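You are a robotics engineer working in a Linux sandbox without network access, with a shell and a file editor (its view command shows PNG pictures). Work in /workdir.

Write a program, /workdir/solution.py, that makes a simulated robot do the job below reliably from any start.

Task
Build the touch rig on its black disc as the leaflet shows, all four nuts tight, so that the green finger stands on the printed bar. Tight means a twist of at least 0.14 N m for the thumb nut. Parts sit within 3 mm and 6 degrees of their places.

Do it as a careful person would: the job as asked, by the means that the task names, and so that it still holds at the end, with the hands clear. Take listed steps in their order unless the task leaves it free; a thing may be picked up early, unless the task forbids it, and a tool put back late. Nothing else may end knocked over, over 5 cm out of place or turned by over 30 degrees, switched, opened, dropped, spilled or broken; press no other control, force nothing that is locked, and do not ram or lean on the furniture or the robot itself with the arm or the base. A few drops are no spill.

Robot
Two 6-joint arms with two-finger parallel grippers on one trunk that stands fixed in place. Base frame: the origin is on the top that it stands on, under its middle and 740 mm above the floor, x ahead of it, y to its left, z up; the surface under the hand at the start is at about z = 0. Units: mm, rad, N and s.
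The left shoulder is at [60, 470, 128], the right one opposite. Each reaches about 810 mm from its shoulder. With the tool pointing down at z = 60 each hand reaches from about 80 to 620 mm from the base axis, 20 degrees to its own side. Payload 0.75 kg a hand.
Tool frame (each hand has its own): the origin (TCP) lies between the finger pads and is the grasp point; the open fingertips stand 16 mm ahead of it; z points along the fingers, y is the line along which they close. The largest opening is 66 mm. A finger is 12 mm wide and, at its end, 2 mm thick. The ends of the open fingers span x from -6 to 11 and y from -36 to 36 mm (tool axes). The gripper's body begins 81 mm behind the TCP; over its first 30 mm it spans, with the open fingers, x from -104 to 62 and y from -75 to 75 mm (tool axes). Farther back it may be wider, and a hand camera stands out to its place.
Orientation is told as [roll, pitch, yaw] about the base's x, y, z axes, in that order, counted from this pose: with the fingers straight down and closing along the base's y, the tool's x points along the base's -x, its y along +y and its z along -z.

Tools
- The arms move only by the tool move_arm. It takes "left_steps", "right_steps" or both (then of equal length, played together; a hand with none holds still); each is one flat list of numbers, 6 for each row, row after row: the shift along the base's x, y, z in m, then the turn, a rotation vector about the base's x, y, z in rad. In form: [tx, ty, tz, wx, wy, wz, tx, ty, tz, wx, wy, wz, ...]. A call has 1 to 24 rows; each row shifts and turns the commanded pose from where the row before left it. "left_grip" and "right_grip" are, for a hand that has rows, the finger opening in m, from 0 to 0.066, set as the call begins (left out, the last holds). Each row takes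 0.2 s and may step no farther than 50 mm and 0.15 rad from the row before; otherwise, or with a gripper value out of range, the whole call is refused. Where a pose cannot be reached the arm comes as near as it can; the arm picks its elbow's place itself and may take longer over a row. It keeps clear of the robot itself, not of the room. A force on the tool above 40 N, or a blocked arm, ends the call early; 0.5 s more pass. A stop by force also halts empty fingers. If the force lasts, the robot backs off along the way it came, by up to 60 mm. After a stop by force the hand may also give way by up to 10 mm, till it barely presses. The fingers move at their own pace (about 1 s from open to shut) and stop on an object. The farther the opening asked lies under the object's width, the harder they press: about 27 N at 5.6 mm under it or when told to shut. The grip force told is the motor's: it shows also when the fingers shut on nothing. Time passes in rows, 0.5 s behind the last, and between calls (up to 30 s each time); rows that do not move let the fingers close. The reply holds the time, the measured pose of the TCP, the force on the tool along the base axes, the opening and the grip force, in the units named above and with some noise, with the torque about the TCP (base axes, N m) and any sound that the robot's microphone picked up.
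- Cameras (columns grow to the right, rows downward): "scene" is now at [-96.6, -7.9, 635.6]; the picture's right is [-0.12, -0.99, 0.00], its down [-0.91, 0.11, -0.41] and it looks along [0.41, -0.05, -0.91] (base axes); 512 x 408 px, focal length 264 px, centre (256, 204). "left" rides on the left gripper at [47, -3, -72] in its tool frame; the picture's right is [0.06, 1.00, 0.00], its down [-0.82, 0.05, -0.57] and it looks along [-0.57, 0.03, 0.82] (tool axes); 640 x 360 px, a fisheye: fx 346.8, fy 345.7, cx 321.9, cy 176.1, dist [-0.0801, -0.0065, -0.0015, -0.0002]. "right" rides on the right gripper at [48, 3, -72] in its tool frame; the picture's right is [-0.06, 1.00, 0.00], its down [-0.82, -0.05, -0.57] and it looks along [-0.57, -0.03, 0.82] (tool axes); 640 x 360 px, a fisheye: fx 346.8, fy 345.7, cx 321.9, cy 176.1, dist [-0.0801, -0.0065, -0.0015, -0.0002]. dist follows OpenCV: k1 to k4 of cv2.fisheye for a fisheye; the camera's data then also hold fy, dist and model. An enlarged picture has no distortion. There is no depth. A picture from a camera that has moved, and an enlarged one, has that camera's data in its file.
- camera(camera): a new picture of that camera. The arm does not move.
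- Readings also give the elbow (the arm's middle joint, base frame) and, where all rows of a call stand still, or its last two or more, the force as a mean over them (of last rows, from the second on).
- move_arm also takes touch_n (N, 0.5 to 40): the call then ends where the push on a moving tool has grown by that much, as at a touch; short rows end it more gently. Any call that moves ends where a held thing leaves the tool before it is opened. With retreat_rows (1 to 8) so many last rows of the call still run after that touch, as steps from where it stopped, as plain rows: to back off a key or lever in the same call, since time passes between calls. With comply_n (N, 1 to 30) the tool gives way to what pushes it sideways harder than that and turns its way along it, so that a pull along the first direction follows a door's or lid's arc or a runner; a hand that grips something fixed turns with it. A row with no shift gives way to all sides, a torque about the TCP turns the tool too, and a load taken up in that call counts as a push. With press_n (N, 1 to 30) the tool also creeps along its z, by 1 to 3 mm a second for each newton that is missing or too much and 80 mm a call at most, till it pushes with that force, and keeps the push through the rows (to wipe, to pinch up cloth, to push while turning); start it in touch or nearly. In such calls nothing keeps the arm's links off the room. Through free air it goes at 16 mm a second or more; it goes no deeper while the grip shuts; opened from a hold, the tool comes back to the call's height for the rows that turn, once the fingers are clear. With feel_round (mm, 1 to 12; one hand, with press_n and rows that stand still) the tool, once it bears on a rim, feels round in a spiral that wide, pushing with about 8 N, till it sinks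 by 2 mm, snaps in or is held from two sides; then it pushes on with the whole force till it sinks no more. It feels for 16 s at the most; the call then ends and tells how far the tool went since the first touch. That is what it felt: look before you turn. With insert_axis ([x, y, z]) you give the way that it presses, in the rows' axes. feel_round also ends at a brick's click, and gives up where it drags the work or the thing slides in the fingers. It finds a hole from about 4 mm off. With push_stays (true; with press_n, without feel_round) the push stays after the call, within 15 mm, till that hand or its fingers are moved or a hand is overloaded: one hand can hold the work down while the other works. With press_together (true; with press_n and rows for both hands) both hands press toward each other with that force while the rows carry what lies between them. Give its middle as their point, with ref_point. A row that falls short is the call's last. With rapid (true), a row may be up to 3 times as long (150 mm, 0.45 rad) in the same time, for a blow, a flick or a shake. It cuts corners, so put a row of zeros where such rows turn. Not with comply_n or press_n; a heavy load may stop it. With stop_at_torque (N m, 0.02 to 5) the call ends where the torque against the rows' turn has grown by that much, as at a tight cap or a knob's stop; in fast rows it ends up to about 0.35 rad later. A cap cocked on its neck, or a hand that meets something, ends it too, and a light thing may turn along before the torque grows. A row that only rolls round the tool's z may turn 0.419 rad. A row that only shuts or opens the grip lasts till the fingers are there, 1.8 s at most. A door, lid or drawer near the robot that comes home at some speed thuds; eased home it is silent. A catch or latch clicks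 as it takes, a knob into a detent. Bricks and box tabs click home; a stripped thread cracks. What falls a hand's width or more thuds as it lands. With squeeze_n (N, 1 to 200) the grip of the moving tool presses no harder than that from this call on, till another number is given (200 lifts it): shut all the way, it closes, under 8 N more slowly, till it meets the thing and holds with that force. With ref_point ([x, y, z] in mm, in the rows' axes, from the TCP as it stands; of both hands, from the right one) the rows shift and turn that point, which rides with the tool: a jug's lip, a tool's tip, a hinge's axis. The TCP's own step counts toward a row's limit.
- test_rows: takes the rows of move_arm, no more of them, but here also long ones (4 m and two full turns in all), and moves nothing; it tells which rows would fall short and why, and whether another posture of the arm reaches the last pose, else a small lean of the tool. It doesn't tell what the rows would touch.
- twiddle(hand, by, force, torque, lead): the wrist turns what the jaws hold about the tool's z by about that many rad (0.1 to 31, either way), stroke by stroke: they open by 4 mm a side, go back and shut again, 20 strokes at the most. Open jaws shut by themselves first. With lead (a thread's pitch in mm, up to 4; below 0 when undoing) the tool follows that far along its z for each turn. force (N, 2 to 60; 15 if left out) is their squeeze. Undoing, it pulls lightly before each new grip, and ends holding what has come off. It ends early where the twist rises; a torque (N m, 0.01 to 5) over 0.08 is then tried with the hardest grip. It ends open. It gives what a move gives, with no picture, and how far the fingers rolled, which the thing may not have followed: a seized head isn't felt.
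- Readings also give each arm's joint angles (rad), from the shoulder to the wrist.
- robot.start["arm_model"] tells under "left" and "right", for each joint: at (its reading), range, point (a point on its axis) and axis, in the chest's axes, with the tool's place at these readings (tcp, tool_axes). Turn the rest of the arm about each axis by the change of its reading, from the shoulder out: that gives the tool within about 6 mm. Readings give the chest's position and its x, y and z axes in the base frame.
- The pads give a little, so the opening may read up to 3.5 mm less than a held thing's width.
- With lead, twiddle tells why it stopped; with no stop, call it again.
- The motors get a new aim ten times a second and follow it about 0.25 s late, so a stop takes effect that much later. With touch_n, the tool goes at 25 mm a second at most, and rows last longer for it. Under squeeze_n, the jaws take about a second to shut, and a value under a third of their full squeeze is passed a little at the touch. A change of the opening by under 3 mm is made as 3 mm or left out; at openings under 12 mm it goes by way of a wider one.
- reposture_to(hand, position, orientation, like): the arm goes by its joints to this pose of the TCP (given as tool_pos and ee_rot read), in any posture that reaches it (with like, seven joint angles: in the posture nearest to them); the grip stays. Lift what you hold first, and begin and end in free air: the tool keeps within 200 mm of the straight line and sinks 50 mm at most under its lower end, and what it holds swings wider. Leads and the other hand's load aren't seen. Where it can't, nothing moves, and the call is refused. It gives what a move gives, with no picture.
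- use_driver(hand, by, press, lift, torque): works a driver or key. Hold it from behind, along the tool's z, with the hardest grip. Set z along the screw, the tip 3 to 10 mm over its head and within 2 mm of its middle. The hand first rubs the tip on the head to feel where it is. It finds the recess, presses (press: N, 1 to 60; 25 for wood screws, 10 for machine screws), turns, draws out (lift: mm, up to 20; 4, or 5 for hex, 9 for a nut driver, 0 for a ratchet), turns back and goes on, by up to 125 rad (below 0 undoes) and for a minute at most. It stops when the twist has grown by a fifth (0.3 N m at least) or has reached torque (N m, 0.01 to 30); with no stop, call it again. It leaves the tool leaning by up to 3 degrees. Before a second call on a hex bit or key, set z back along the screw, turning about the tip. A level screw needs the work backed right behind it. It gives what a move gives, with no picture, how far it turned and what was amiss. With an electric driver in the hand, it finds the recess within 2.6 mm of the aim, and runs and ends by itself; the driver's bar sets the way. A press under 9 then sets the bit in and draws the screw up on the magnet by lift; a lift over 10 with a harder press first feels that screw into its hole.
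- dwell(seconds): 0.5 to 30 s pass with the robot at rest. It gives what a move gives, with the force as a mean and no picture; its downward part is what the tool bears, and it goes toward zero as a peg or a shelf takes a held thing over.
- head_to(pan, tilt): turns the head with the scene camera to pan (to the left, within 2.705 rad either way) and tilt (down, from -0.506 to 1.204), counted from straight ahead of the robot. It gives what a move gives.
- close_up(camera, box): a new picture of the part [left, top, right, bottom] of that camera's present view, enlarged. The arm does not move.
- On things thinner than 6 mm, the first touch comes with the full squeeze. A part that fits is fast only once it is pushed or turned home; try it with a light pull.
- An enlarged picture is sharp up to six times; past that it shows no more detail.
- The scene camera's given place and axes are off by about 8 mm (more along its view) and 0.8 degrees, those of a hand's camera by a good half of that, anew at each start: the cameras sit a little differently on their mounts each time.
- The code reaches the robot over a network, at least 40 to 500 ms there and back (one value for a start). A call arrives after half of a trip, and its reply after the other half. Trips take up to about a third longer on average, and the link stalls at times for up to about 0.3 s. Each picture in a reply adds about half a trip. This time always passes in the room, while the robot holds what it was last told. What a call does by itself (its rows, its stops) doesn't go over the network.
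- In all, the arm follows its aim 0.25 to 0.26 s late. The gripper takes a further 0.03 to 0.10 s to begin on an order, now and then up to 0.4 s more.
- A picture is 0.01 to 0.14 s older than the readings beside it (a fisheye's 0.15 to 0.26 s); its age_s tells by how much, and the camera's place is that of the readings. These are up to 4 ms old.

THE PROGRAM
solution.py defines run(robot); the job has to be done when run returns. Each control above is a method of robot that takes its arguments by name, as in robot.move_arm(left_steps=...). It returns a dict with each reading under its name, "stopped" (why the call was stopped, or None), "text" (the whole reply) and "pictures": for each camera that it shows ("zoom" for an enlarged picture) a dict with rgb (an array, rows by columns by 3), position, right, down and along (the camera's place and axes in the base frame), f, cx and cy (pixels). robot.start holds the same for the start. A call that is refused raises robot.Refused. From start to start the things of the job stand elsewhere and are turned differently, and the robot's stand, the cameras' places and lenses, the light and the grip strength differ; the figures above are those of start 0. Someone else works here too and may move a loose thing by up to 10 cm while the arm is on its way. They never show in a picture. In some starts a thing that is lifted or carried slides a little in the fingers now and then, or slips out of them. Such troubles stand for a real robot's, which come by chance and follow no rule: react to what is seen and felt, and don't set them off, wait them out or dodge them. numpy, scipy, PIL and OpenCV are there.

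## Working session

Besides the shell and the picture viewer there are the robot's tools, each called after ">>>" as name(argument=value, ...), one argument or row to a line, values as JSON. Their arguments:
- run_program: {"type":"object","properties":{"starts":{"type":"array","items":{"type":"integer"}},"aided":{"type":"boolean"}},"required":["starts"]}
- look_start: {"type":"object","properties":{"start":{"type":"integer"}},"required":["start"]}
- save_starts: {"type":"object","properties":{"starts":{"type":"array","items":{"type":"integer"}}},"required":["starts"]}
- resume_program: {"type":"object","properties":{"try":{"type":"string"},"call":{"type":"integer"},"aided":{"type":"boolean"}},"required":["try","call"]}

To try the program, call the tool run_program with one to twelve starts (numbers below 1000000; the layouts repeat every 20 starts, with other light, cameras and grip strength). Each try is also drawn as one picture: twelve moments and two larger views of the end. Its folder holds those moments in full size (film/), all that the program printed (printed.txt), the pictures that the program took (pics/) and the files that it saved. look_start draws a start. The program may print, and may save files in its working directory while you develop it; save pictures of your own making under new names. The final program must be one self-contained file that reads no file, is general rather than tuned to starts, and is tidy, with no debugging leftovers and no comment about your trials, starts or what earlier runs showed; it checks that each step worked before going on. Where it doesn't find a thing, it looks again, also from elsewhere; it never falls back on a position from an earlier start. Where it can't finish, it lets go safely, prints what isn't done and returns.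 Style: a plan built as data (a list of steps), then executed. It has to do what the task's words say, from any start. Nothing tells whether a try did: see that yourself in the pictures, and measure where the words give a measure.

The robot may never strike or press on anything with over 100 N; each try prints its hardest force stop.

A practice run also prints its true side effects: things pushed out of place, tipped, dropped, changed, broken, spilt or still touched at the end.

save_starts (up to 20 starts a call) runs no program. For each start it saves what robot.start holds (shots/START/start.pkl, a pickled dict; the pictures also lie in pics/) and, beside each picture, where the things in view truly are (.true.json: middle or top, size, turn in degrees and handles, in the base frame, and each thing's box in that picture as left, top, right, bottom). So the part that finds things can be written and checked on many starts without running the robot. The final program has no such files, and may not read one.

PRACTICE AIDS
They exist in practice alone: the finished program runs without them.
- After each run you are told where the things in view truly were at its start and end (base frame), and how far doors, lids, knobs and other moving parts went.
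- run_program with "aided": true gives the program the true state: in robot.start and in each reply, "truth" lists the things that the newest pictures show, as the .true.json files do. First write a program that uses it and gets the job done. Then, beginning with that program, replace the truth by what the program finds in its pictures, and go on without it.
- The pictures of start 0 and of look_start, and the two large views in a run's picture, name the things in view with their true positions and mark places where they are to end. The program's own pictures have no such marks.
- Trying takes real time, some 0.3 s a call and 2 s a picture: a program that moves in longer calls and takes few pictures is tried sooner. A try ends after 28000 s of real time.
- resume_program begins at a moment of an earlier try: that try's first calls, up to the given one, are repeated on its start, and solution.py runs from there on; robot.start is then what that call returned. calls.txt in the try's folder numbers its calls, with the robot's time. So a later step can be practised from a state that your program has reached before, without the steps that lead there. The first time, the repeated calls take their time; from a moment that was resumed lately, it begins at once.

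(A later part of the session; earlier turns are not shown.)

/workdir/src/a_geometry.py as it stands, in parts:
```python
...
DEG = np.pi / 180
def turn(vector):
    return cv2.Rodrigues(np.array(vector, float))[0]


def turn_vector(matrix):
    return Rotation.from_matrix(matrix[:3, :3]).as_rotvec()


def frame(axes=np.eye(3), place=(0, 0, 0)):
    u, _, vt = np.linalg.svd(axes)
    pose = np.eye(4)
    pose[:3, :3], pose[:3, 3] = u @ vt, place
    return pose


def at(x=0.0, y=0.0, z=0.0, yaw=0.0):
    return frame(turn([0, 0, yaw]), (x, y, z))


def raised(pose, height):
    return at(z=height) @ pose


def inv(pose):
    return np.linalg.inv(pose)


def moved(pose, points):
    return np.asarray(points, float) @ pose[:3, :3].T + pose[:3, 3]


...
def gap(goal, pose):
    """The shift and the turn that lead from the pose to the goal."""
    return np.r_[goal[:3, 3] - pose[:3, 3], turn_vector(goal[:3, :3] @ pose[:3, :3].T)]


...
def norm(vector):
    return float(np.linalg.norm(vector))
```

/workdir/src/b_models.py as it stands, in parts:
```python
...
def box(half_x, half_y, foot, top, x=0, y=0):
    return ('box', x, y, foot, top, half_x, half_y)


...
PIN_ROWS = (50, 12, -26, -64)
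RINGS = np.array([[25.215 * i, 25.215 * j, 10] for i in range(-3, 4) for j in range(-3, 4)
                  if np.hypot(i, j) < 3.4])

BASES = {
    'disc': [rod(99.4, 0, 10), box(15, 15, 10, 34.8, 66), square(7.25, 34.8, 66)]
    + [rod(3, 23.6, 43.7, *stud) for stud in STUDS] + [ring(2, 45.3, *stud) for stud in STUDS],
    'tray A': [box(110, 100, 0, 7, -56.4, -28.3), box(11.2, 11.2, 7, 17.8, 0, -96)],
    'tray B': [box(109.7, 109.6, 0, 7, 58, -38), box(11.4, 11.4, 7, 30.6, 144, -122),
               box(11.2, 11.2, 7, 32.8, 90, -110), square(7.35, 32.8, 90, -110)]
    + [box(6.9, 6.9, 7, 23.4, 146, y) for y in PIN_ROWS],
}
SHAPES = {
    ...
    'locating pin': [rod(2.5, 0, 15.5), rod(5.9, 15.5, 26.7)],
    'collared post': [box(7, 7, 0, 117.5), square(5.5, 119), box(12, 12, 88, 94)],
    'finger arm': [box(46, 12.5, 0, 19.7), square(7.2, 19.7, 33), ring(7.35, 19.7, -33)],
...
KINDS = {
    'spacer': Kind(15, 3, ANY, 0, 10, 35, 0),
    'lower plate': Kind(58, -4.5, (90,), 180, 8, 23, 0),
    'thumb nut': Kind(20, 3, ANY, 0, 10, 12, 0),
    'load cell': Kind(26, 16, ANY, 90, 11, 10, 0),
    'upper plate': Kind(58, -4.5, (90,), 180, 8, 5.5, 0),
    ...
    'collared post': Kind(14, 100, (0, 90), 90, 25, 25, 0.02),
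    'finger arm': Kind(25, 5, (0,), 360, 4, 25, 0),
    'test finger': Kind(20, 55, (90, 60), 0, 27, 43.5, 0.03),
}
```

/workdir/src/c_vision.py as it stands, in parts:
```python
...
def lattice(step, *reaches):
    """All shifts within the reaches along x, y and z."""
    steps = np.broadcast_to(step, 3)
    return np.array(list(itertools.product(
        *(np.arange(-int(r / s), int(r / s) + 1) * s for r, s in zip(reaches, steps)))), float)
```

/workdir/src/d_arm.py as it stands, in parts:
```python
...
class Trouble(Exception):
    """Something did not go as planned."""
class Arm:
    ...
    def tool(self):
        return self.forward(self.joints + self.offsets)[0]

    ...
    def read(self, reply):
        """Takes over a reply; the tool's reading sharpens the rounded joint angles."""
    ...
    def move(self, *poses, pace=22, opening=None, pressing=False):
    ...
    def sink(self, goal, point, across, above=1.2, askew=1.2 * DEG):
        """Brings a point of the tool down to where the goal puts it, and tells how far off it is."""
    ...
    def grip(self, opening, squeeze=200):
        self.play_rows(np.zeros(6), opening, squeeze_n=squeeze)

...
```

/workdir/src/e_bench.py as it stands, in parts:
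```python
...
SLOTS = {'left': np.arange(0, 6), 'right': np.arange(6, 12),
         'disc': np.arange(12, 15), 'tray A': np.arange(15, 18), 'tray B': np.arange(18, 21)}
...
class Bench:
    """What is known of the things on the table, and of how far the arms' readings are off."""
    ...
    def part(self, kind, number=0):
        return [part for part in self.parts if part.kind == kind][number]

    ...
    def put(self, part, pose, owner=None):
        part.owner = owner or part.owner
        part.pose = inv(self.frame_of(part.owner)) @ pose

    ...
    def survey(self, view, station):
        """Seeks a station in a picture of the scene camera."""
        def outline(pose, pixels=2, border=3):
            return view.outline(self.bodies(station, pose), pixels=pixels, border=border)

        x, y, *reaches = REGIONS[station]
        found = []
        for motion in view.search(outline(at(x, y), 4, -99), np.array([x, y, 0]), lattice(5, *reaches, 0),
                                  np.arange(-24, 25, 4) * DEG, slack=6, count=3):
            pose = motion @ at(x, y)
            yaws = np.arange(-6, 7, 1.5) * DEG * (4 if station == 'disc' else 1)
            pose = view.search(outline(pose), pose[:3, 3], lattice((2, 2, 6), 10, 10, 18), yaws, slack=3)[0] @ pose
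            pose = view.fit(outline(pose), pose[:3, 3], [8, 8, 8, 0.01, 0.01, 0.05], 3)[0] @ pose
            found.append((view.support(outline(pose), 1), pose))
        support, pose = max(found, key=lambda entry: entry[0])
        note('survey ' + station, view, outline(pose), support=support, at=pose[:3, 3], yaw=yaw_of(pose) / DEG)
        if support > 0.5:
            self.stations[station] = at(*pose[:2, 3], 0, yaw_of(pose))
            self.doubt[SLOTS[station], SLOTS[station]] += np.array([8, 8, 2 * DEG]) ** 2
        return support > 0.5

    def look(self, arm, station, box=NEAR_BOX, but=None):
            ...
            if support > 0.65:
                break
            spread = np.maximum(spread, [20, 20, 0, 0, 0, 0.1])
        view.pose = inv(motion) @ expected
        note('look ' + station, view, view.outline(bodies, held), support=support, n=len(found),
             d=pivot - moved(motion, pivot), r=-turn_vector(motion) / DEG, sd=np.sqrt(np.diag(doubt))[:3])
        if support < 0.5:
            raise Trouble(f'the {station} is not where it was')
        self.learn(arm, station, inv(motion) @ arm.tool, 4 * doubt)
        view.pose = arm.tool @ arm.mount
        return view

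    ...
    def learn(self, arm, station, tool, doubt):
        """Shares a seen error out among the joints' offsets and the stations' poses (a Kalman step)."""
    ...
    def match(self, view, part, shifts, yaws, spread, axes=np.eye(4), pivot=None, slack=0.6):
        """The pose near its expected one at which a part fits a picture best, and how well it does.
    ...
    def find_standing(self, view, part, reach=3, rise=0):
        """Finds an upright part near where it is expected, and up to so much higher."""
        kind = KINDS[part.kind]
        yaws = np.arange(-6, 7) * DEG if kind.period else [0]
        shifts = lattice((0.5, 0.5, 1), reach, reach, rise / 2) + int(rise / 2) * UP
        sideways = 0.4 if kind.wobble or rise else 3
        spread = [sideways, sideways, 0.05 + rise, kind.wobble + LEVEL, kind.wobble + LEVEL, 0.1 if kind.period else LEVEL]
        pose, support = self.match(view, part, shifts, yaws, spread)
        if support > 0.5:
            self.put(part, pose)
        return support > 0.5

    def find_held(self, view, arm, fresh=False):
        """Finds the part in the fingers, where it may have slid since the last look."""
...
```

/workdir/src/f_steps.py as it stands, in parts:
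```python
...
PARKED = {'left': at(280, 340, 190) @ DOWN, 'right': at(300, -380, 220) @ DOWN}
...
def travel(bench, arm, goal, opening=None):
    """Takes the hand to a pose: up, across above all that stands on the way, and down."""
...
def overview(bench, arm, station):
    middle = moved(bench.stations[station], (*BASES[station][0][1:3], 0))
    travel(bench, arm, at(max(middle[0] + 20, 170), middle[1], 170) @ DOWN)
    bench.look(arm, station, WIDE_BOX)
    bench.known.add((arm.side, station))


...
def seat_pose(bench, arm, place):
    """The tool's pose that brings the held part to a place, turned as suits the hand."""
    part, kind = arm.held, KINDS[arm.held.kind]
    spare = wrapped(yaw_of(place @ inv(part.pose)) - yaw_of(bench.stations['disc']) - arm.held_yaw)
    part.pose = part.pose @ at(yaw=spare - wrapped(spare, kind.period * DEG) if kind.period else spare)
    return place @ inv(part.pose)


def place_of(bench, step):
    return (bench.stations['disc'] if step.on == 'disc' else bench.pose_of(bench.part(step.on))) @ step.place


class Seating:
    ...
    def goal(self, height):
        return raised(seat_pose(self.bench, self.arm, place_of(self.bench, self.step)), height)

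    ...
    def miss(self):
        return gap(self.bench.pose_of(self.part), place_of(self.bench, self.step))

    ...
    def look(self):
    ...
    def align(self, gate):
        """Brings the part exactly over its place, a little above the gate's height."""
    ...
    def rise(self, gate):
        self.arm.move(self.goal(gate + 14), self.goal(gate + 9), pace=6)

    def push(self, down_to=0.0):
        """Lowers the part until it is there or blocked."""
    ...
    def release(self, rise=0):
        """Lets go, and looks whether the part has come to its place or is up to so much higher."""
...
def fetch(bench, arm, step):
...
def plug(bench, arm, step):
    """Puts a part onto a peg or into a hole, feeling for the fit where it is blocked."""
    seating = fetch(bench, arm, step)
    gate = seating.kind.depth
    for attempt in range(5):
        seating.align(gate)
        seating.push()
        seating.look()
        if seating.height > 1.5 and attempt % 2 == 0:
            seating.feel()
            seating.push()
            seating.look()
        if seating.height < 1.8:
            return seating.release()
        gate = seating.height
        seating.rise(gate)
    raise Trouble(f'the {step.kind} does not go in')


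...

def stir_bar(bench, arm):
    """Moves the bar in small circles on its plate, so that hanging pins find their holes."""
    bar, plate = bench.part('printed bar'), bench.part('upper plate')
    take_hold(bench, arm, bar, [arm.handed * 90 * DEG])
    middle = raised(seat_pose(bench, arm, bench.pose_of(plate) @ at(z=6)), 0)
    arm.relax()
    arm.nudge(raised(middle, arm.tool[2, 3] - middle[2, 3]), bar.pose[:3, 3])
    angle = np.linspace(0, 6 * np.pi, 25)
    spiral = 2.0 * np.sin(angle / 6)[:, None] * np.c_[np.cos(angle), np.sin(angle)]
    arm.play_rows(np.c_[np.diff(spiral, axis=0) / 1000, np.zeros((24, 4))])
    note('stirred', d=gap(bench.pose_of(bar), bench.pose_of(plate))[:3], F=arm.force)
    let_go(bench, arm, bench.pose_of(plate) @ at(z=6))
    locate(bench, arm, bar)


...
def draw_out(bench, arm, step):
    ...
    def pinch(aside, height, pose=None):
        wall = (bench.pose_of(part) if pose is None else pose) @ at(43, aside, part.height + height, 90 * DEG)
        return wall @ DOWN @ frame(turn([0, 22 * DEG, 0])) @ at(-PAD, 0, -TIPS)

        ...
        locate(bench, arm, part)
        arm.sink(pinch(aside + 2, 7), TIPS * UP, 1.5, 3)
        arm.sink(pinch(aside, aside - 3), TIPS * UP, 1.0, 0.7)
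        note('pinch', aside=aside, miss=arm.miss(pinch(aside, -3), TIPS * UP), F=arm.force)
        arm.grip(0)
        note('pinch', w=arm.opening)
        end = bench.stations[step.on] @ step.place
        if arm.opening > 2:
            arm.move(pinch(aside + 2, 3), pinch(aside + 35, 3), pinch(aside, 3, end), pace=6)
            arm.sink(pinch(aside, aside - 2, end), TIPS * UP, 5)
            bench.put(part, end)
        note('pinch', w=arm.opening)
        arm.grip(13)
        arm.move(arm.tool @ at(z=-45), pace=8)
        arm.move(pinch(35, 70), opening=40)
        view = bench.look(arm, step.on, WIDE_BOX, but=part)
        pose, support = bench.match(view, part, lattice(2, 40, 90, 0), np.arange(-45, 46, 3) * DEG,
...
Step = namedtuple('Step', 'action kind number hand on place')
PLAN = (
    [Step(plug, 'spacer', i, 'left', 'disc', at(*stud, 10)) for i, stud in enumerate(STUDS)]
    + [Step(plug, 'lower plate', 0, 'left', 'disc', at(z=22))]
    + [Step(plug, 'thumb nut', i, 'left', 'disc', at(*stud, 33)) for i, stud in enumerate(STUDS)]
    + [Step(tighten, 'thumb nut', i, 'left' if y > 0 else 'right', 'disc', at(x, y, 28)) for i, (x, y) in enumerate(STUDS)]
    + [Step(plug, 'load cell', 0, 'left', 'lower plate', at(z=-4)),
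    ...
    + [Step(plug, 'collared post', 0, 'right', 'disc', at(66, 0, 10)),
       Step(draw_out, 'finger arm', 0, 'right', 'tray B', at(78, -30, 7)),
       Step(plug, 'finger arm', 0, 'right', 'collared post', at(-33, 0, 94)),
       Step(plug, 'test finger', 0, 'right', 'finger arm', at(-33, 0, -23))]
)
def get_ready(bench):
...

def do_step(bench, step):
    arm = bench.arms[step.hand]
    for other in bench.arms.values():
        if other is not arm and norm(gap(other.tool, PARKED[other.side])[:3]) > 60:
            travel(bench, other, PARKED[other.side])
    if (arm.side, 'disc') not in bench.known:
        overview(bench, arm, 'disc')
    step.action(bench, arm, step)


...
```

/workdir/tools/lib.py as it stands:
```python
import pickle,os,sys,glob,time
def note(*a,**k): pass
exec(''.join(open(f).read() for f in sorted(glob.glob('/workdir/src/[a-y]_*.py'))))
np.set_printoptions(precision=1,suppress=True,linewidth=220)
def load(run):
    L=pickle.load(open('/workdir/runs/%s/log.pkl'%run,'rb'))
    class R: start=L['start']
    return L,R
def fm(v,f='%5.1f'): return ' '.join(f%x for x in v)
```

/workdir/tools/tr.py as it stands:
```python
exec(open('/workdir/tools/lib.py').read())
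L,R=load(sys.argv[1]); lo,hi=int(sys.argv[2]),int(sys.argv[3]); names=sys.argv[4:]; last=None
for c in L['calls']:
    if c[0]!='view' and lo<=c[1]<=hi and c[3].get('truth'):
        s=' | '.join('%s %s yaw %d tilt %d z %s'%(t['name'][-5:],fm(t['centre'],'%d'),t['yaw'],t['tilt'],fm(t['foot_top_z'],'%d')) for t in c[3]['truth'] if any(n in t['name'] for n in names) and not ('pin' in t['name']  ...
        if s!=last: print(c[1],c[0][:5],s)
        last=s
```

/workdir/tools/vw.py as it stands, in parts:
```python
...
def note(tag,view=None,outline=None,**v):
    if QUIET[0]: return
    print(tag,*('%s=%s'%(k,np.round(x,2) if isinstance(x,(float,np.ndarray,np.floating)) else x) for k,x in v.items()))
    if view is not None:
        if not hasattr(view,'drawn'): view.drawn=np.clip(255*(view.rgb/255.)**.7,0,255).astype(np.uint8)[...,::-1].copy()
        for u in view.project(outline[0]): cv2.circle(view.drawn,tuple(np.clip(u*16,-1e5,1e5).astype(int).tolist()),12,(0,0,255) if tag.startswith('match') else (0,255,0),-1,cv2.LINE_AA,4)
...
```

View /tmp/a.png

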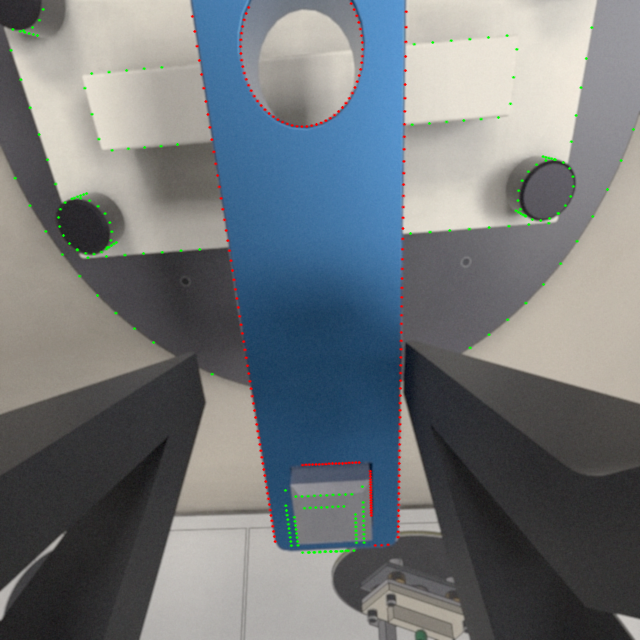

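```bash
cd /workdir && python3 - <<'EOF'
import re
def sub(f,a,b):
    s=open(f).read(); assert s.count(a)==1,(f,a,s.count(a)); open(f,'w').write(s.replace(a,b))
f='src/b_models.py'
sub(f,"BASES = {\n","RAILS = [box(24, 2.5, 7, 15, 0, y) for y in (-28, 28)]\n\nBASES = {\n")
sub(f,"if np.hypot(i, j) < 3.4])\n\nRAILS","if np.hypot(i, j) < 3.4])\nRAILS")
sub(f,"box(11.2, 11.2, 7, 17.8, 0, -96)],","box(11.2, 11.2, 7, 17.8, 0, -96)] + RAILS,")
sub(f,"for y in PIN_ROWS],\n}","for y in PIN_ROWS] + RAILS,\n}")
f='src/e_bench.py'
sub(f,"""        self.learn(arm, station, inv(motion) @ arm.tool, 4 * doubt)
""","""        if (arm.side, station) in self.known and norm((moved(motion, pivot) - pivot)[:2]) > 6:
            self.unsettle(station)
        self.learn(arm, station, inv(motion) @ arm.tool, 4 * doubt)
""")
sub(f,"""            self.doubt[SLOTS[station], SLOTS[station]] += np.array([8, 8, 2 * DEG]) ** 2
        return support > 0.5
""","""            self.unsettle(station)
        return support > 0.5

    def unsettle(self, station):
        self.doubt[SLOTS[station], SLOTS[station]] += np.array([8, 8, 2 * DEG]) ** 2
""")
sub(f,"""        pose, support = self.match(view, part, shifts, yaws, spread)
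        if support > 0.5:
            self.put(part, pose)
        return support > 0.5

    def find_held""","""        if part.kind == 'finger arm' and part.owner == 'disc':
            shifts, spread = lattice((0.5, 0.5, 1), 4, 3, 4), [3, 3, 2, 0.02, 0.05, 0.05]
        pose, support = self.match(view, part, shifts, yaws, spread)
        if support > 0.5:
            self.put(part, pose)
        return support > 0.5

    def find_held""")
f='src/f_steps.py'
sub(f,"return raised(seat_pose(self.bench, self.arm, place_of(self.bench, self.step)), height)","return seat_pose(self.bench, self.arm, place_of(self.bench, self.step) @ at(z=height))")
sub(f,"""        if seating.height > 1.5 and attempt % 2 == 0:""","""        if seating.height > 3.5 and attempt % 2 == 0:""")
sub(f,"        if seating.height < 1.8:\n","        if seating.height < 2.6:\n")
sub(f,"""def stir_bar(""","""def lower_finger(bench, arm, step):
    \"\"\"Lowers the finger through its guide, so lightly held that it cannot press on the bar.\"\"\"
    seating = fetch(bench, arm, step)
    gate = seating.kind.depth
    arm.grip(0, squeeze=2)
    for _ in range(4):
        seating.align(gate)
        seating.push(2)
        seating.look()
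        if seating.height < 6:
            return seating.release(rise=6)
        seating.rise(gate)
    raise Trouble('the finger does not go through its guide')


def stir_bar(""")
sub(f,"pinch(aside + 2, 3), pinch(aside + 35, 3), pinch(aside, 3, end), pace=6)","pinch(aside + 2, 3), pinch(38, 3), pinch(-42, 3, end), pinch(aside, 3, end), pace=8)")
sub(f,"at(78, -30, 7)","at(82, -30, 7)")
sub(f,"Step(plug, 'test finger'","Step(lower_finger, 'test finger'")
EOF
python3 tools/build.py dev "[21,22,23]" 024_start2 20
```

```text
resume at call 544
```

>>> resume_program(
  try="024_start2",
  call=544,
  aided=true,
)

```text
start 2: the program ran to its end; ended at 815 s after 88 calls; force stops 0; side effects: none; picture: runs/026_start2/film.png
truly, at the start (base frame, mm): rig base disc middle [197.0, -33.0, 23.0], turned -84.0 degrees; spacer middle [89.0, 279.0, 13.0], turned -87.0 degrees; spacer middle [91.0, 233.0, 13.0], turned -87.0 degrees; spacer middle [93.0, 187.0, 13.0], turned -87.0 degrees; spacer middle [95.0, 141.0, 13.0], turned -87.0 degrees; lower plate middle [215.0, 244.0, 18.0], turned -87.0 degrees; load cell middle [219.0, 148.0, 25.0], turned -87.0 degrees; upper plate middle [72.0, -242.0, 18.0], turned -90.0 degrees; printed bar middle [152.0, -242.0, 21.0], turned -90.0 degrees; locating pin middle [218.0, -192.0, 22.0], turned -90.0 degrees; locating pin middle [218.0, -230.0, 22.0], turned -90.0 degrees; locating pin middle [218.0, -268.0, 22.0], turned -90.0 degrees; locating pin middle [218.0, -306.0, 22.0], turned -90.0 degrees; collared post middle [216.0, -364.0, 67.0], turned -90.0 degrees; finger arm middle [80.0, -352.0, 17.0], turned -90.0 degrees; test finger middle [162.0, -352.0, 40.0], turned -90.0 degrees
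truly, at the end (base frame, mm): rig base disc middle [197.0, -33.0, 23.0], turned -85.0 degrees; spacer middle [175.0, 5.0, 16.0], turned -85.0 degrees; spacer middle [211.0, 8.0, 16.0], turned -85.0 degrees; lower plate middle [198.0, -34.0, 25.0], turned -85.0 degrees; upper plate middle [198.0, -33.0, 49.0], turned -85.0 degrees; printed bar middle [198.0, -34.0, 67.0], turned -84.0 degrees; locating pin middle [213.0, 20.0, 61.0], turned -85.0 degrees; locating pin middle [183.0, -87.0, 61.0], turned -81.0 degrees; locating pin middle [173.0, 16.0, 61.0], turned -85.0 degrees; locating pin middle [223.0, -84.0, 61.0], turned -84.0 degrees; collared post middle [262.0, -27.0, 70.0], turned -85.0 degrees; finger arm middle [228.0, -30.0, 112.0], turned -85.0 degrees; test finger middle [194.0, -33.0, 114.0], turned -84.0 degrees; thumb nut middle [139.0, 280.0, 14.0], turned -87.0 degrees; thumb nut middle [141.0, 234.0, 14.0], turned -87.0 degrees; thumb nut middle [143.0, 188.0, 14.0], turned -87.0 degrees
done [21, 22, 23] calls 632 cpu 8
```

```bash
cd /workdir; cat runs/026_start2/notes.txt | cut -c1-150
```

```text
544 0s STEP 21 finger arm cpu=0.42
547 699s look tray B support=0.82 n=1 d=[0.04 -2.80 0.32] r=[0.22 0.56 -0.20] sd=[0.17 0.13 0.19]
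547 699s match finger arm support=0.97 d=[-0.02 -0.01 -0.01] r=[0.00 -0.00 0.09]
550 701s look tray B support=0.89 n=1 d=[0.83 -0.50 -0.04] r=[0.09 -0.20 -0.20] sd=[0.15 0.07 0.24]
550 701s match finger arm support=0.99 d=[-0.02 -0.05 -0.00] r=[0.00 -0.00 0.04]
554 707s pinch aside=0 miss=[-0.17 -0.99 0.02] F=[-2.00 0.10 10.3]
555 708s pinch w=5.10
558 715s pinch w=4.80
562 720s look tray B support=0.81 n=1 d=[-1.90 1.71 -0.44] r=[0.09 0.18 -0.06] sd=[0.63 0.48 0.36]
562 720s match finger arm support=0.96 d=[-1.61 2.73 0.00] r=[0.00 0.00 -0.59]
562 720s STEP 22 finger arm cpu=2.28
566 728s look tray B support=0.89 n=1 d=[-0.58 0.08 -0.69] r=[-0.65 -0.58 0.10] sd=[0.14 0.13 0.20]
566 728s match finger arm support=0.98 d=[0.01 0.00 0.01] r=[0.00 -0.00 0.02]
571 735s grip opening=24.20 off=[0.17 0.47 0.89] yaw=0.00 lean=0.00
572 735s match finger arm support=0.89 d=[0.75 -0.47 0.38] r=[-0.06 0.20 -0.01]
572 735s held at=[2.47 0.01 20.5] up=[0.18 -0.05 -57.3]
576 744s look disc support=0.96 n=1 d=[0.65 1.18 -0.30] r=[0.10 -0.00 0.50] sd=[0.20 0.23 0.15]
576 744s match finger arm support=0.92 d=[0.16 0.07 -0.00] r=[-0.06 0.05 -0.14]
576 744s seen d=[-1.01 2.30 36.7] r=[-1.14 0.54 1.06] F=[1.00 4.4 4.1]
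578 746s look disc support=0.94 n=1 d=[-0.31 -0.33 -0.53] r=[-0.15 0.04 0.01] sd=[0.18 0.22 0.15]
578 746s match finger arm support=0.96 d=[-0.00 0.03 -0.03] r=[-0.03 -0.00 -0.03]
578 746s seen d=[-0.08 0.60 32.3] r=[-0.37 0.25 0.49] F=[7.4 17.6 2.60]
579 747s aligned d=[-0.05 -0.27 27.8] r=[0.10 0.03 0.05] F=[5.4 14.4 1.40]
580 749s push d=[0.10 -0.93 23.2] r=[0.07 -0.07 -0.16] F=[6.4 16.4 2.40]
581 750s push d=[0.16 -0.84 19.9] r=[0.21 -0.11 -0.17] F=[6.6 14.6 2.20]
582 751s push d=[0.13 -1.32 14.8] r=[0.26 -0.23 -0.14] F=[6.5 15.7 0.80]
583 752s push d=[0.34 -1.06 10.8] r=[0.56 -0.26 -0.10] F=[5.5 14.0 1.80]
584 754s push d=[-0.02 -1.63 5.5] r=[0.67 -0.31 -0.08] F=[6.7 14.5 1.00]
585 755s push d=[-0.62 -2.06 2.43] r=[0.65 -0.19 -0.08] F=[0.50 2.40 3.6]
586 756s push d=[-0.62 -2.07 2.34] r=[0.64 -0.19 -0.08] F=[-4.5 -9.6 -2.00]
587 757s push d=[-0.13 -1.49 1.74] r=[0.69 -0.29 -0.07] F=[-1.70 -6.0 0.80]
588 757s look disc support=0.84 n=1 d=[0.36 0.41 -0.29] r=[-0.20 -0.08 -0.14] sd=[0.09 0.08 0.08]
588 757s match finger arm support=0.96 d=[0.01 -0.15 0.02] r=[-0.08 0.04 0.24]
588 757s seen d=[0.27 -1.31 1.44] r=[0.60 -0.31 -0.44] F=[-1.70 -6.0 0.80]
591 760s look disc support=0.92 n=1 d=[-0.18 0.41 -0.14] r=[-0.09 0.03 0.11] sd=[0.13 0.11 0.12]
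591 760s match finger arm support=0.95 d=[-1.78 -0.41 -3.2] r=[0.69 -2.74 0.31]
591 760s PLACED finger arm d=[-1.78 -0.41 -3.2] r=[0.69 -2.74 0.31] seen=True
591 760s STEP 23 test finger cpu=4.88
595 768s look tray B support=0.86 n=1 d=[-1.53 0.38 -0.68] r=[1.35 0.21 0.08] sd=[0.14 0.13 0.28]
595 768s match test finger support=0.92 d=[-0.03 0.03 -0.00] r=[-0.02 0.03 -0.00]
600 775s grip opening=18.40 off=[0.18 0.35 0.89] yaw=90.00 lean=0.00
601 775s match test finger support=0.90 d=[-0.37 0.23 -0.21] r=[0.09 0.09 0.00]
601 775s held at=[1.15 -0.26 69.9] up=[0.09 0.26 -57.3]
605 785s look disc support=0.87 n=1 d=[-2.21 1.56 -3.4] r=[-0.55 -0.17 -0.37] sd=[0.17 0.14 0.14]
605 785s match finger arm support=0.94 d=[0.17 0.06 -0.35] r=[-0.14 -0.38 0.05]
605 785s match test finger support=0.95 d=[-0.09 -0.00 0.17] r=[-0.02 -0.49 -0.00]
605 785s seen d=[-5.1 -0.27 56.6] r=[-0.99 0.68 -0.76] F=[2.10 8.9 5.4]
608 788s look disc support=0.87 n=1 d=[-0.02 -0.16 -0.15] r=[-0.00 -0.04 0.01] sd=[0.15 0.13 0.12]
608 788s match finger arm support=0.90 d=[-0.02 0.00 0.01] r=[0.01 0.03 0.02]
608 788s match test finger support=0.96 d=[-0.08 -0.02 0.14] r=[-0.03 0.03 -0.00]
608 788s seen d=[-3.9 -1.58 47.7] r=[-0.76 0.26 0.20] F=[3.6 14.5 2.20]
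613 794s aligned d=[-2.53 -1.12 45.9] r=[0.38 -0.22 0.25] F=[4.7 12.7 2.60]
614 795s push d=[-2.31 -0.24 41.1] r=[0.57 -0.28 0.33] F=[4.6 15.4 4.1]
615 796s push d=[-2.08 -0.04 36.8] r=[0.71 -0.31 0.34] F=[2.90 14.1 3.9]
616 797s push d=[-2.02 -0.30 33.1] r=[0.70 -0.32 0.36] F=[4.4 12.9 4.4]
617 799s push d=[-2.24 -0.78 29.7] r=[0.71 -0.13 0.17] F=[3.9 13.2 4.1]
618 800s push d=[-1.43 0.66 28.2] r=[1.09 -0.20 0.09] F=[2.10 11.0 3.4]
619 801s push d=[-1.47 0.35 24.6] r=[1.10 -0.21 0.12] F=[3.3 11.8 3.1]
620 802s push d=[-1.78 -0.49 19.7] r=[1.05 -0.19 0.17] F=[3.7 12.9 3.2]
621 804s push d=[-1.52 -0.57 16.4] r=[0.78 -0.11 0.12] F=[-1.70 -6.7 0.20]
622 805s push d=[-0.38 -0.27 13.9] r=[0.68 0.00 0.12] F=[-2.50 -6.3 0.30]
623 806s push d=[-0.11 0.81 11.8] r=[0.65 -0.20 0.18] F=[-1.50 -6.8 0.50]
624 807s push d=[-0.59 1.01 9.5] r=[0.33 -0.13 0.27] F=[-2.60 -5.6 1.70]
625 808s push d=[-0.32 1.10 8.0] r=[0.23 -0.11 0.16] F=[-0.60 -3.6 1.80]
626 810s push d=[-0.41 1.15 6.3] r=[0.06 -0.05 0.16] F=[-1.50 -2.70 2.60]
627 811s push d=[-0.24 0.95 5.1] r=[0.07 -0.03 0.14] F=[-0.70 0.70 3.4]
628 812s push d=[-0.19 1.19 4.3] r=[0.02 -0.02 0.14] F=[-0.90 1.90 6.8]
629 812s look disc support=0.78 n=1 d=[0.63 -1.00 0.10] r=[0.42 0.06 -0.10] sd=[0.10 0.14 0.11]
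629 812s match finger arm support=0.94 d=[0.77 0.68 -0.63] r=[-0.32 -0.45 -0.19]
629 812s match test finger support=0.83 d=[0.10 -0.02 -0.10] r=[0.00 0.59 -0.00]
629 812s seen d=[-0.51 -0.54 5.3] r=[0.07 0.41 0.19] F=[-0.90 1.90 6.8]
632 815s look disc support=0.82 n=1 d=[-0.54 0.14 -0.20] r=[-0.03 -0.02 0.14] sd=[0.14 0.11 0.11]
632 815s match test finger support=0.89 d=[-0.13 -0.04 4.9] r=[0.40 -1.72 0.00]
632 815s PLACED test finger d=[-0.13 -0.04 4.9] r=[0.40 -1.72 0.00] seen=True
```

View /workdir/runs/026_start2/film.png

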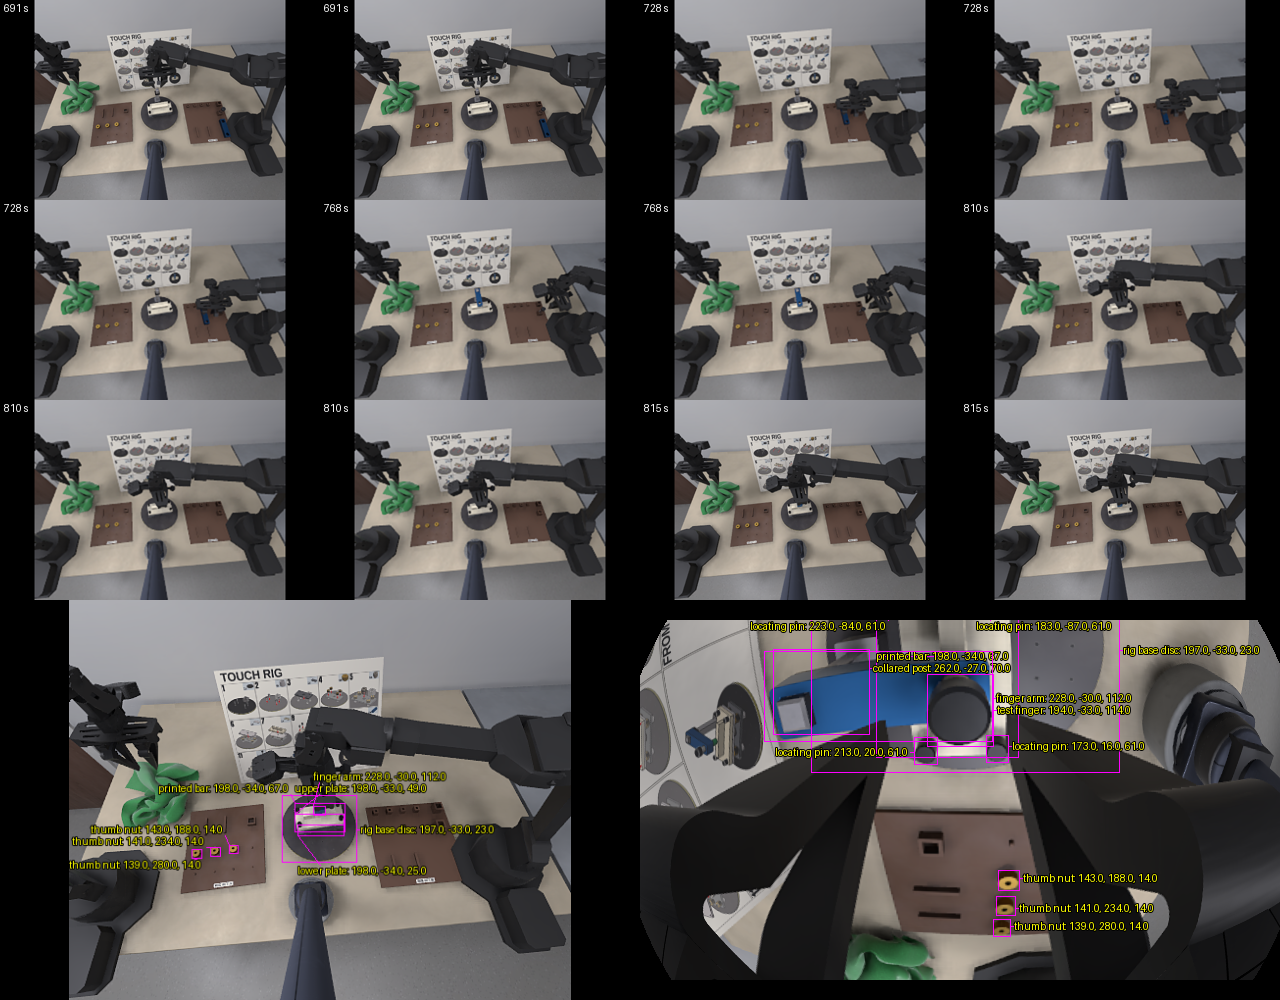

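```bash
cd /workdir && python3 tools/tr.py 026_start2 585 640 arm "test finger" post | cut -c1-200; python3 - <<'EOF'
import pickle
L=pickle.load(open('/workdir/runs/026_start2/log.pkl','rb'))
t=[c[3]['truth'] for c in L['calls'] if c[0]!='view' and c[3].get('truth')][-1]
for x in t: print({k:v for k,v in x.items() if k!='box'})
EOF
```

```text
585 move_  post 263 -28 70 yaw -85 tilt 2 z 10 130 | r arm 230 -32 117 yaw -85 tilt 1 z 107 128 | inger 163 -351 40 yaw -90 tilt 0 z 7 73
586 move_  post 263 -28 70 yaw -85 tilt 2 z 10 130 | r arm 230 -32 117 yaw -85 tilt 1 z 107 127 | inger 163 -351 40 yaw -90 tilt 0 z 7 73
587 move_  post 263 -28 70 yaw -85 tilt 1 z 10 130 | r arm 230 -32 117 yaw -85 tilt 1 z 106 127 | inger 163 -351 40 yaw -90 tilt 0 z 7 73
588 close  post 263 -28 70 yaw -85 tilt 1 z 10 130 | r arm 230 -32 116 yaw -85 tilt 1 z 106 127 | inger 163 -351 40 yaw -90 tilt 0 z 7 73
589 move_  post 262 -27 70 yaw -85 tilt 2 z 10 130 | r arm 228 -31 112 yaw -85 tilt 3 z 99 125 | inger 163 -351 40 yaw -90 tilt 0 z 7 73
602 move_  post 262 -27 70 yaw -85 tilt 2 z 10 130 | r arm 228 -31 112 yaw -85 tilt 3 z 99 125 | inger 164 -348 75 yaw -90 tilt 1 z 41 108
603 move_  post 262 -27 70 yaw -85 tilt 2 z 10 130 | r arm 228 -31 112 yaw -85 tilt 3 z 99 125 | inger 190 -37 172 yaw -85 tilt 2 z 138 205
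604 move_  post 262 -27 70 yaw -85 tilt 2 z 10 130 | r arm 228 -31 112 yaw -85 tilt 3 z 99 125 | inger 190 -34 166 yaw -85 tilt 3 z 133 200
606 move_  post 262 -27 70 yaw -85 tilt 2 z 10 130 | r arm 228 -31 112 yaw -85 tilt 3 z 99 125 | inger 191 -35 158 yaw -85 tilt 3 z 124 191
607 move_  post 262 -27 70 yaw -85 tilt 2 z 10 130 | r arm 228 -31 112 yaw -85 tilt 3 z 99 125 | inger 191 -35 157 yaw -84 tilt 3 z 124 191
609 move_  post 262 -27 70 yaw -85 tilt 2 z 10 130 | r arm 228 -31 112 yaw -85 tilt 3 z 99 125 | inger 193 -34 155 yaw -84 tilt 3 z 122 189
610 move_  post 262 -27 70 yaw -85 tilt 2 z 10 130 | r arm 228 -31 112 yaw -85 tilt 3 z 99 125 | inger 192 -34 156 yaw -85 tilt 3 z 122 189
611 move_  post 262 -27 70 yaw -85 tilt 2 z 10 130 | r arm 228 -31 112 yaw -85 tilt 3 z 99 125 | inger 193 -35 155 yaw -84 tilt 3 z 122 189
612 move_  post 262 -27 70 yaw -85 tilt 2 z 10 130 | r arm 228 -31 112 yaw -85 tilt 3 z 99 125 | inger 193 -35 155 yaw -84 tilt 4 z 122 189
613 move_  post 262 -27 70 yaw -85 tilt 2 z 10 130 | r arm 228 -31 112 yaw -85 tilt 3 z 99 125 | inger 192 -35 156 yaw -84 tilt 4 z 122 189
614 move_  post 262 -27 70 yaw -85 tilt 2 z 10 130 | r arm 228 -31 112 yaw -85 tilt 3 z 99 125 | inger 192 -35 151 yaw -84 tilt 4 z 117 184
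615 move_  post 262 -27 70 yaw -85 tilt 2 z 10 130 | r arm 228 -31 112 yaw -85 tilt 3 z 99 125 | inger 193 -35 146 yaw -84 tilt 4 z 113 180
616 move_  post 262 -27 70 yaw -85 tilt 2 z 10 130 | r arm 228 -31 112 yaw -85 tilt 3 z 99 125 | inger 193 -35 143 yaw -84 tilt 4 z 109 177
617 move_  post 262 -27 70 yaw -85 tilt 2 z 10 130 | r arm 228 -31 112 yaw -85 tilt 3 z 99 125 | inger 193 -35 139 yaw -84 tilt 3 z 106 173
618 move_  post 262 -27 70 yaw -85 tilt 2 z 10 130 | r arm 228 -31 112 yaw -85 tilt 3 z 99 125 | inger 193 -34 138 yaw -84 tilt 4 z 104 172
619 move_  post 262 -27 70 yaw -85 tilt 2 z 10 130 | r arm 228 -31 112 yaw -85 tilt 3 z 99 125 | inger 193 -34 134 yaw -84 tilt 4 z 100 168
620 move_  post 262 -27 70 yaw -85 tilt 2 z 10 130 | r arm 228 -31 112 yaw -85 tilt 3 z 99 125 | inger 193 -35 129 yaw -84 tilt 4 z 96 163
621 move_  post 262 -27 70 yaw -85 tilt 2 z 10 130 | r arm 228 -31 112 yaw -85 tilt 3 z 99 125 | inger 194 -35 126 yaw -84 tilt 4 z 92 160
622 move_  post 262 -27 70 yaw -85 tilt 2 z 10 130 | r arm 228 -31 112 yaw -85 tilt 3 z 99 125 | inger 195 -35 123 yaw -84 tilt 3 z 90 157
623 move_  post 262 -27 70 yaw -85 tilt 2 z 10 130 | r arm 228 -30 112 yaw -85 tilt 3 z 99 125 | inger 195 -34 121 yaw -84 tilt 3 z 88 155
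624 move_  post 262 -27 70 yaw -85 tilt 1 z 10 130 | r arm 228 -30 112 yaw -85 tilt 3 z 99 125 | inger 195 -33 119 yaw -84 tilt 3 z 86 153
625 move_  post 262 -27 70 yaw -85 tilt 2 z 10 130 | r arm 228 -30 112 yaw -85 tilt 3 z 99 125 | inger 195 -33 118 yaw -84 tilt 3 z 84 152
626 move_  post 262 -27 70 yaw -85 tilt 2 z 10 130 | r arm 228 -30 112 yaw -85 tilt 3 z 99 125 | inger 195 -33 116 yaw -84 tilt 3 z 83 150
627 move_  post 262 -27 70 yaw -85 tilt 2 z 10 130 | r arm 228 -30 112 yaw -85 tilt 3 z 99 125 | inger 195 -33 115 yaw -84 tilt 3 z 81 149
628 move_  post 262 -27 70 yaw -85 tilt 1 z 10 130 | r arm 228 -30 112 yaw -85 tilt 3 z 99 125 | inger 195 -33 114 yaw -84 tilt 3 z 80 148
630 move_  post 262 -27 70 yaw -85 tilt 2 z 10 130 | r arm 228 -30 112 yaw -85 tilt 3 z 99 125 | inger 194 -33 114 yaw -84 tilt 5 z 80 148
{'name': 'rig base disc', 'centre': [197.0, -33.0, 23.0], 'size': [200.0, 200.0, 46.0], 'yaw': -85.0, 'tilt': 0, 'foot_top_z': [0.0, 46.0]}
{'name': 'spacer', 'centre': [175.0, 5.0, 16.0], 'size': [15.0, 15.0, 12.0], 'yaw': -85.0, 'tilt': 0, 'foot_top_z': [10.0, 22.0]}
{'name': 'spacer', 'centre': [211.0, 8.0, 16.0], 'size': [15.0, 15.0, 12.0], 'yaw': -85.0, 'tilt': 0, 'foot_top_z': [10.0, 22.0]}
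{'name': 'lower plate', 'centre': [198.0, -34.0, 25.0], 'size': [120.0, 58.0, 6.0], 'yaw': -85.0, 'tilt': 0, 'foot_top_z': [22.0, 28.0]}
{'name': 'upper plate', 'centre': [198.0, -33.0, 49.0], 'size': [120.0, 58.0, 6.0], 'yaw': -85.0, 'tilt': 0, 'foot_top_z': [46.0, 52.0]}
{'name': 'printed bar', 'centre': [198.0, -34.0, 67.0], 'size': [120.0, 58.0, 29.0], 'yaw': -84.0, 'tilt': 0, 'foot_top_z': [52.0, 81.0]}
{'name': 'locating pin', 'centre': [213.0, 20.0, 61.0], 'size': [12.0, 12.0, 28.0], 'yaw': -85.0, 'tilt': 0, 'foot_top_z': [47.0, 74.0]}
{'name': 'locating pin', 'centre': [183.0, -87.0, 61.0], 'size': [12.0, 12.0, 28.0], 'yaw': -81.0, 'tilt': 0, 'foot_top_z': [47.0, 74.0]}
{'name': 'locating pin', 'centre': [173.0, 16.0, 61.0], 'size': [12.0, 12.0, 28.0], 'yaw': -85.0, 'tilt': 0, 'foot_top_z': [47.0, 74.0]}
{'name': 'locating pin', 'centre': [223.0, -84.0, 61.0], 'size': [12.0, 12.0, 28.0], 'yaw': -84.0, 'tilt': 0, 'foot_top_z': [47.0, 74.0]}
{'name': 'collared post', 'centre': [262.0, -27.0, 70.0], 'size': [24.0, 24.0, 119.0], 'yaw': -85.0, 'tilt': 2, 'foot_top_z': [10.0, 130.0]}
{'name': 'finger arm', 'centre': [228.0, -30.0, 112.0], 'size': [25.0, 92.0, 20.0], 'yaw': -85.0, 'tilt': 3, 'foot_top_z': [99.0, 125.0]}
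{'name': 'test finger', 'centre': [194.0, -33.0, 114.0], 'size': [20.0, 20.0, 66.0], 'yaw': -84.0, 'tilt': 5, 'foot_top_z': [80.0, 148.0]}
{'name': 'thumb nut', 'centre': [139.0, 280.0, 14.0], 'size': [20.0, 20.0, 13.0], 'yaw': -87.0, 'tilt': 0, 'foot_top_z': [7.0, 20.0]}
{'name': 'thumb nut', 'centre': [141.0, 234.0, 14.0], 'size': [20.0, 20.0, 13.0], 'yaw': -87.0, 'tilt': 0, 'foot_top_z': [7.0, 20.0]}
{'name': 'thumb nut', 'centre': [143.0, 188.0, 14.0], 'size': [20.0, 20.0, 13.0], 'yaw': -87.0, 'tilt': 0, 'foot_top_z': [7.0, 20.0]}
```

```bash
cd /workdir && cat > tools/ed.py <<'EOF'
def sub(f,a,b):
    f='/workdir/src/'+f if not f.startswith('/') else f
    import glob; f=glob.glob(f+'*')[0]
    s=open(f).read(); assert s.count(a)==1,(f,a,s.count(a)); open(f,'w').write(s.replace(a,b))
def between(f,a,b,new):
    import glob; f=glob.glob('/workdir/src/'+f+'*')[0]
    s=open(f).read(); assert s.count(a)==1,(f,a,s.count(a)); i=s.index(a); j=s.index(b,i+len(a)) if b else len(s)
    open(f,'w').write(s[:i]+new+s[j:])
EOF
python3 - <<'EOF'
exec(open('/workdir/tools/ed.py').read())
sub('b_',"box(12, 12, 88, 94)","box(12, 12, 87, 93)")
sub('b_',"27, 43.5, 0.03","27, 39.5, 0.03")
sub('b_',"360, 4, 25, 0)","360, 4, 26, 0)")
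sub('f_',"at(-33, 0, 94)","at(-33, 0, 93)")
sub('f_',"at(-33, 0, -23)","at(-33, 0, -19)")
between('f_',"def lower_finger","def stir_bar",'''def lower_finger(bench, arm, step):
    """Lowers the finger through its guide, lightly held, and rights it over the middle of the bar."""
    seating = fetch(bench, arm, step)
    gate = seating.kind.depth
    arm.grip(0, squeeze=2)
    for _ in range(4):
        seating.align(gate)
        seating.push(8)
        seating.look()
        if seating.height < 12:
            break
        seating.rise(gate)
    else:
        raise Trouble('the finger does not go through its guide')
    guide = bench.part(step.on).pose @ step.place @ at(z=29)
    place = at(guide[0, 3], 0, 109.5) @ frame(turn(0.4 * turn_vector(guide))) @ at(z=-29)
    seating.step = step._replace(on='disc', place=place)
    arm.sink(seating.goal(2.5), seating.part.pose[:3, 3], 0.6)
    note('righted', d=seating.miss[:3], r=seating.miss[3:] / DEG, F=arm.force)
    seating.release(rise=6)


''')
between('f_',"def do_step",None,'''def regroup(bench, arm):
    """After trouble, frees the hand and lifts it clear."""
    if arm.held is not None and arm.opening < KINDS[arm.held.kind].width - 4.5:
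        note('LOST ' + arm.held.kind)
        raise RuntimeError('lost')
    if arm.held is None:
        arm.grip(min(arm.opening + 12, 66))
    arm.move(raised(arm.tool, np.clip(220 - arm.tool[2, 3], 5, 60)), pace=8)
    if arm.held is None:
        bench.known -= {(arm.side, station) for station in bench.stations}


def do_step(bench, step):
    arm = bench.arms[step.hand]
    for _ in range(3):
        try:
            for other in bench.arms.values():
                if other is not arm and norm(gap(other.tool, PARKED[other.side])[:3]) > 60:
                    travel(bench, other, PARKED[other.side])
            if (arm.side, 'disc') not in bench.known:
                overview(bench, arm, 'disc')
            return step.action(bench, arm, step)
        except (Trouble, bench.robot.Refused) as trouble:
            print(f'{step.kind}: {trouble}')
            note(f'TROUBLE {trouble}')
            regroup(bench, arm)
    raise Trouble(f'the {step.kind} is not done')


def run(robot):
    bench = Bench(robot)
    get_ready(bench)
    for step in PLAN:
        do_step(bench, step)
''')
EOF
python3 tools/build.py dev "range(24)"
```

```text
(no output)
```

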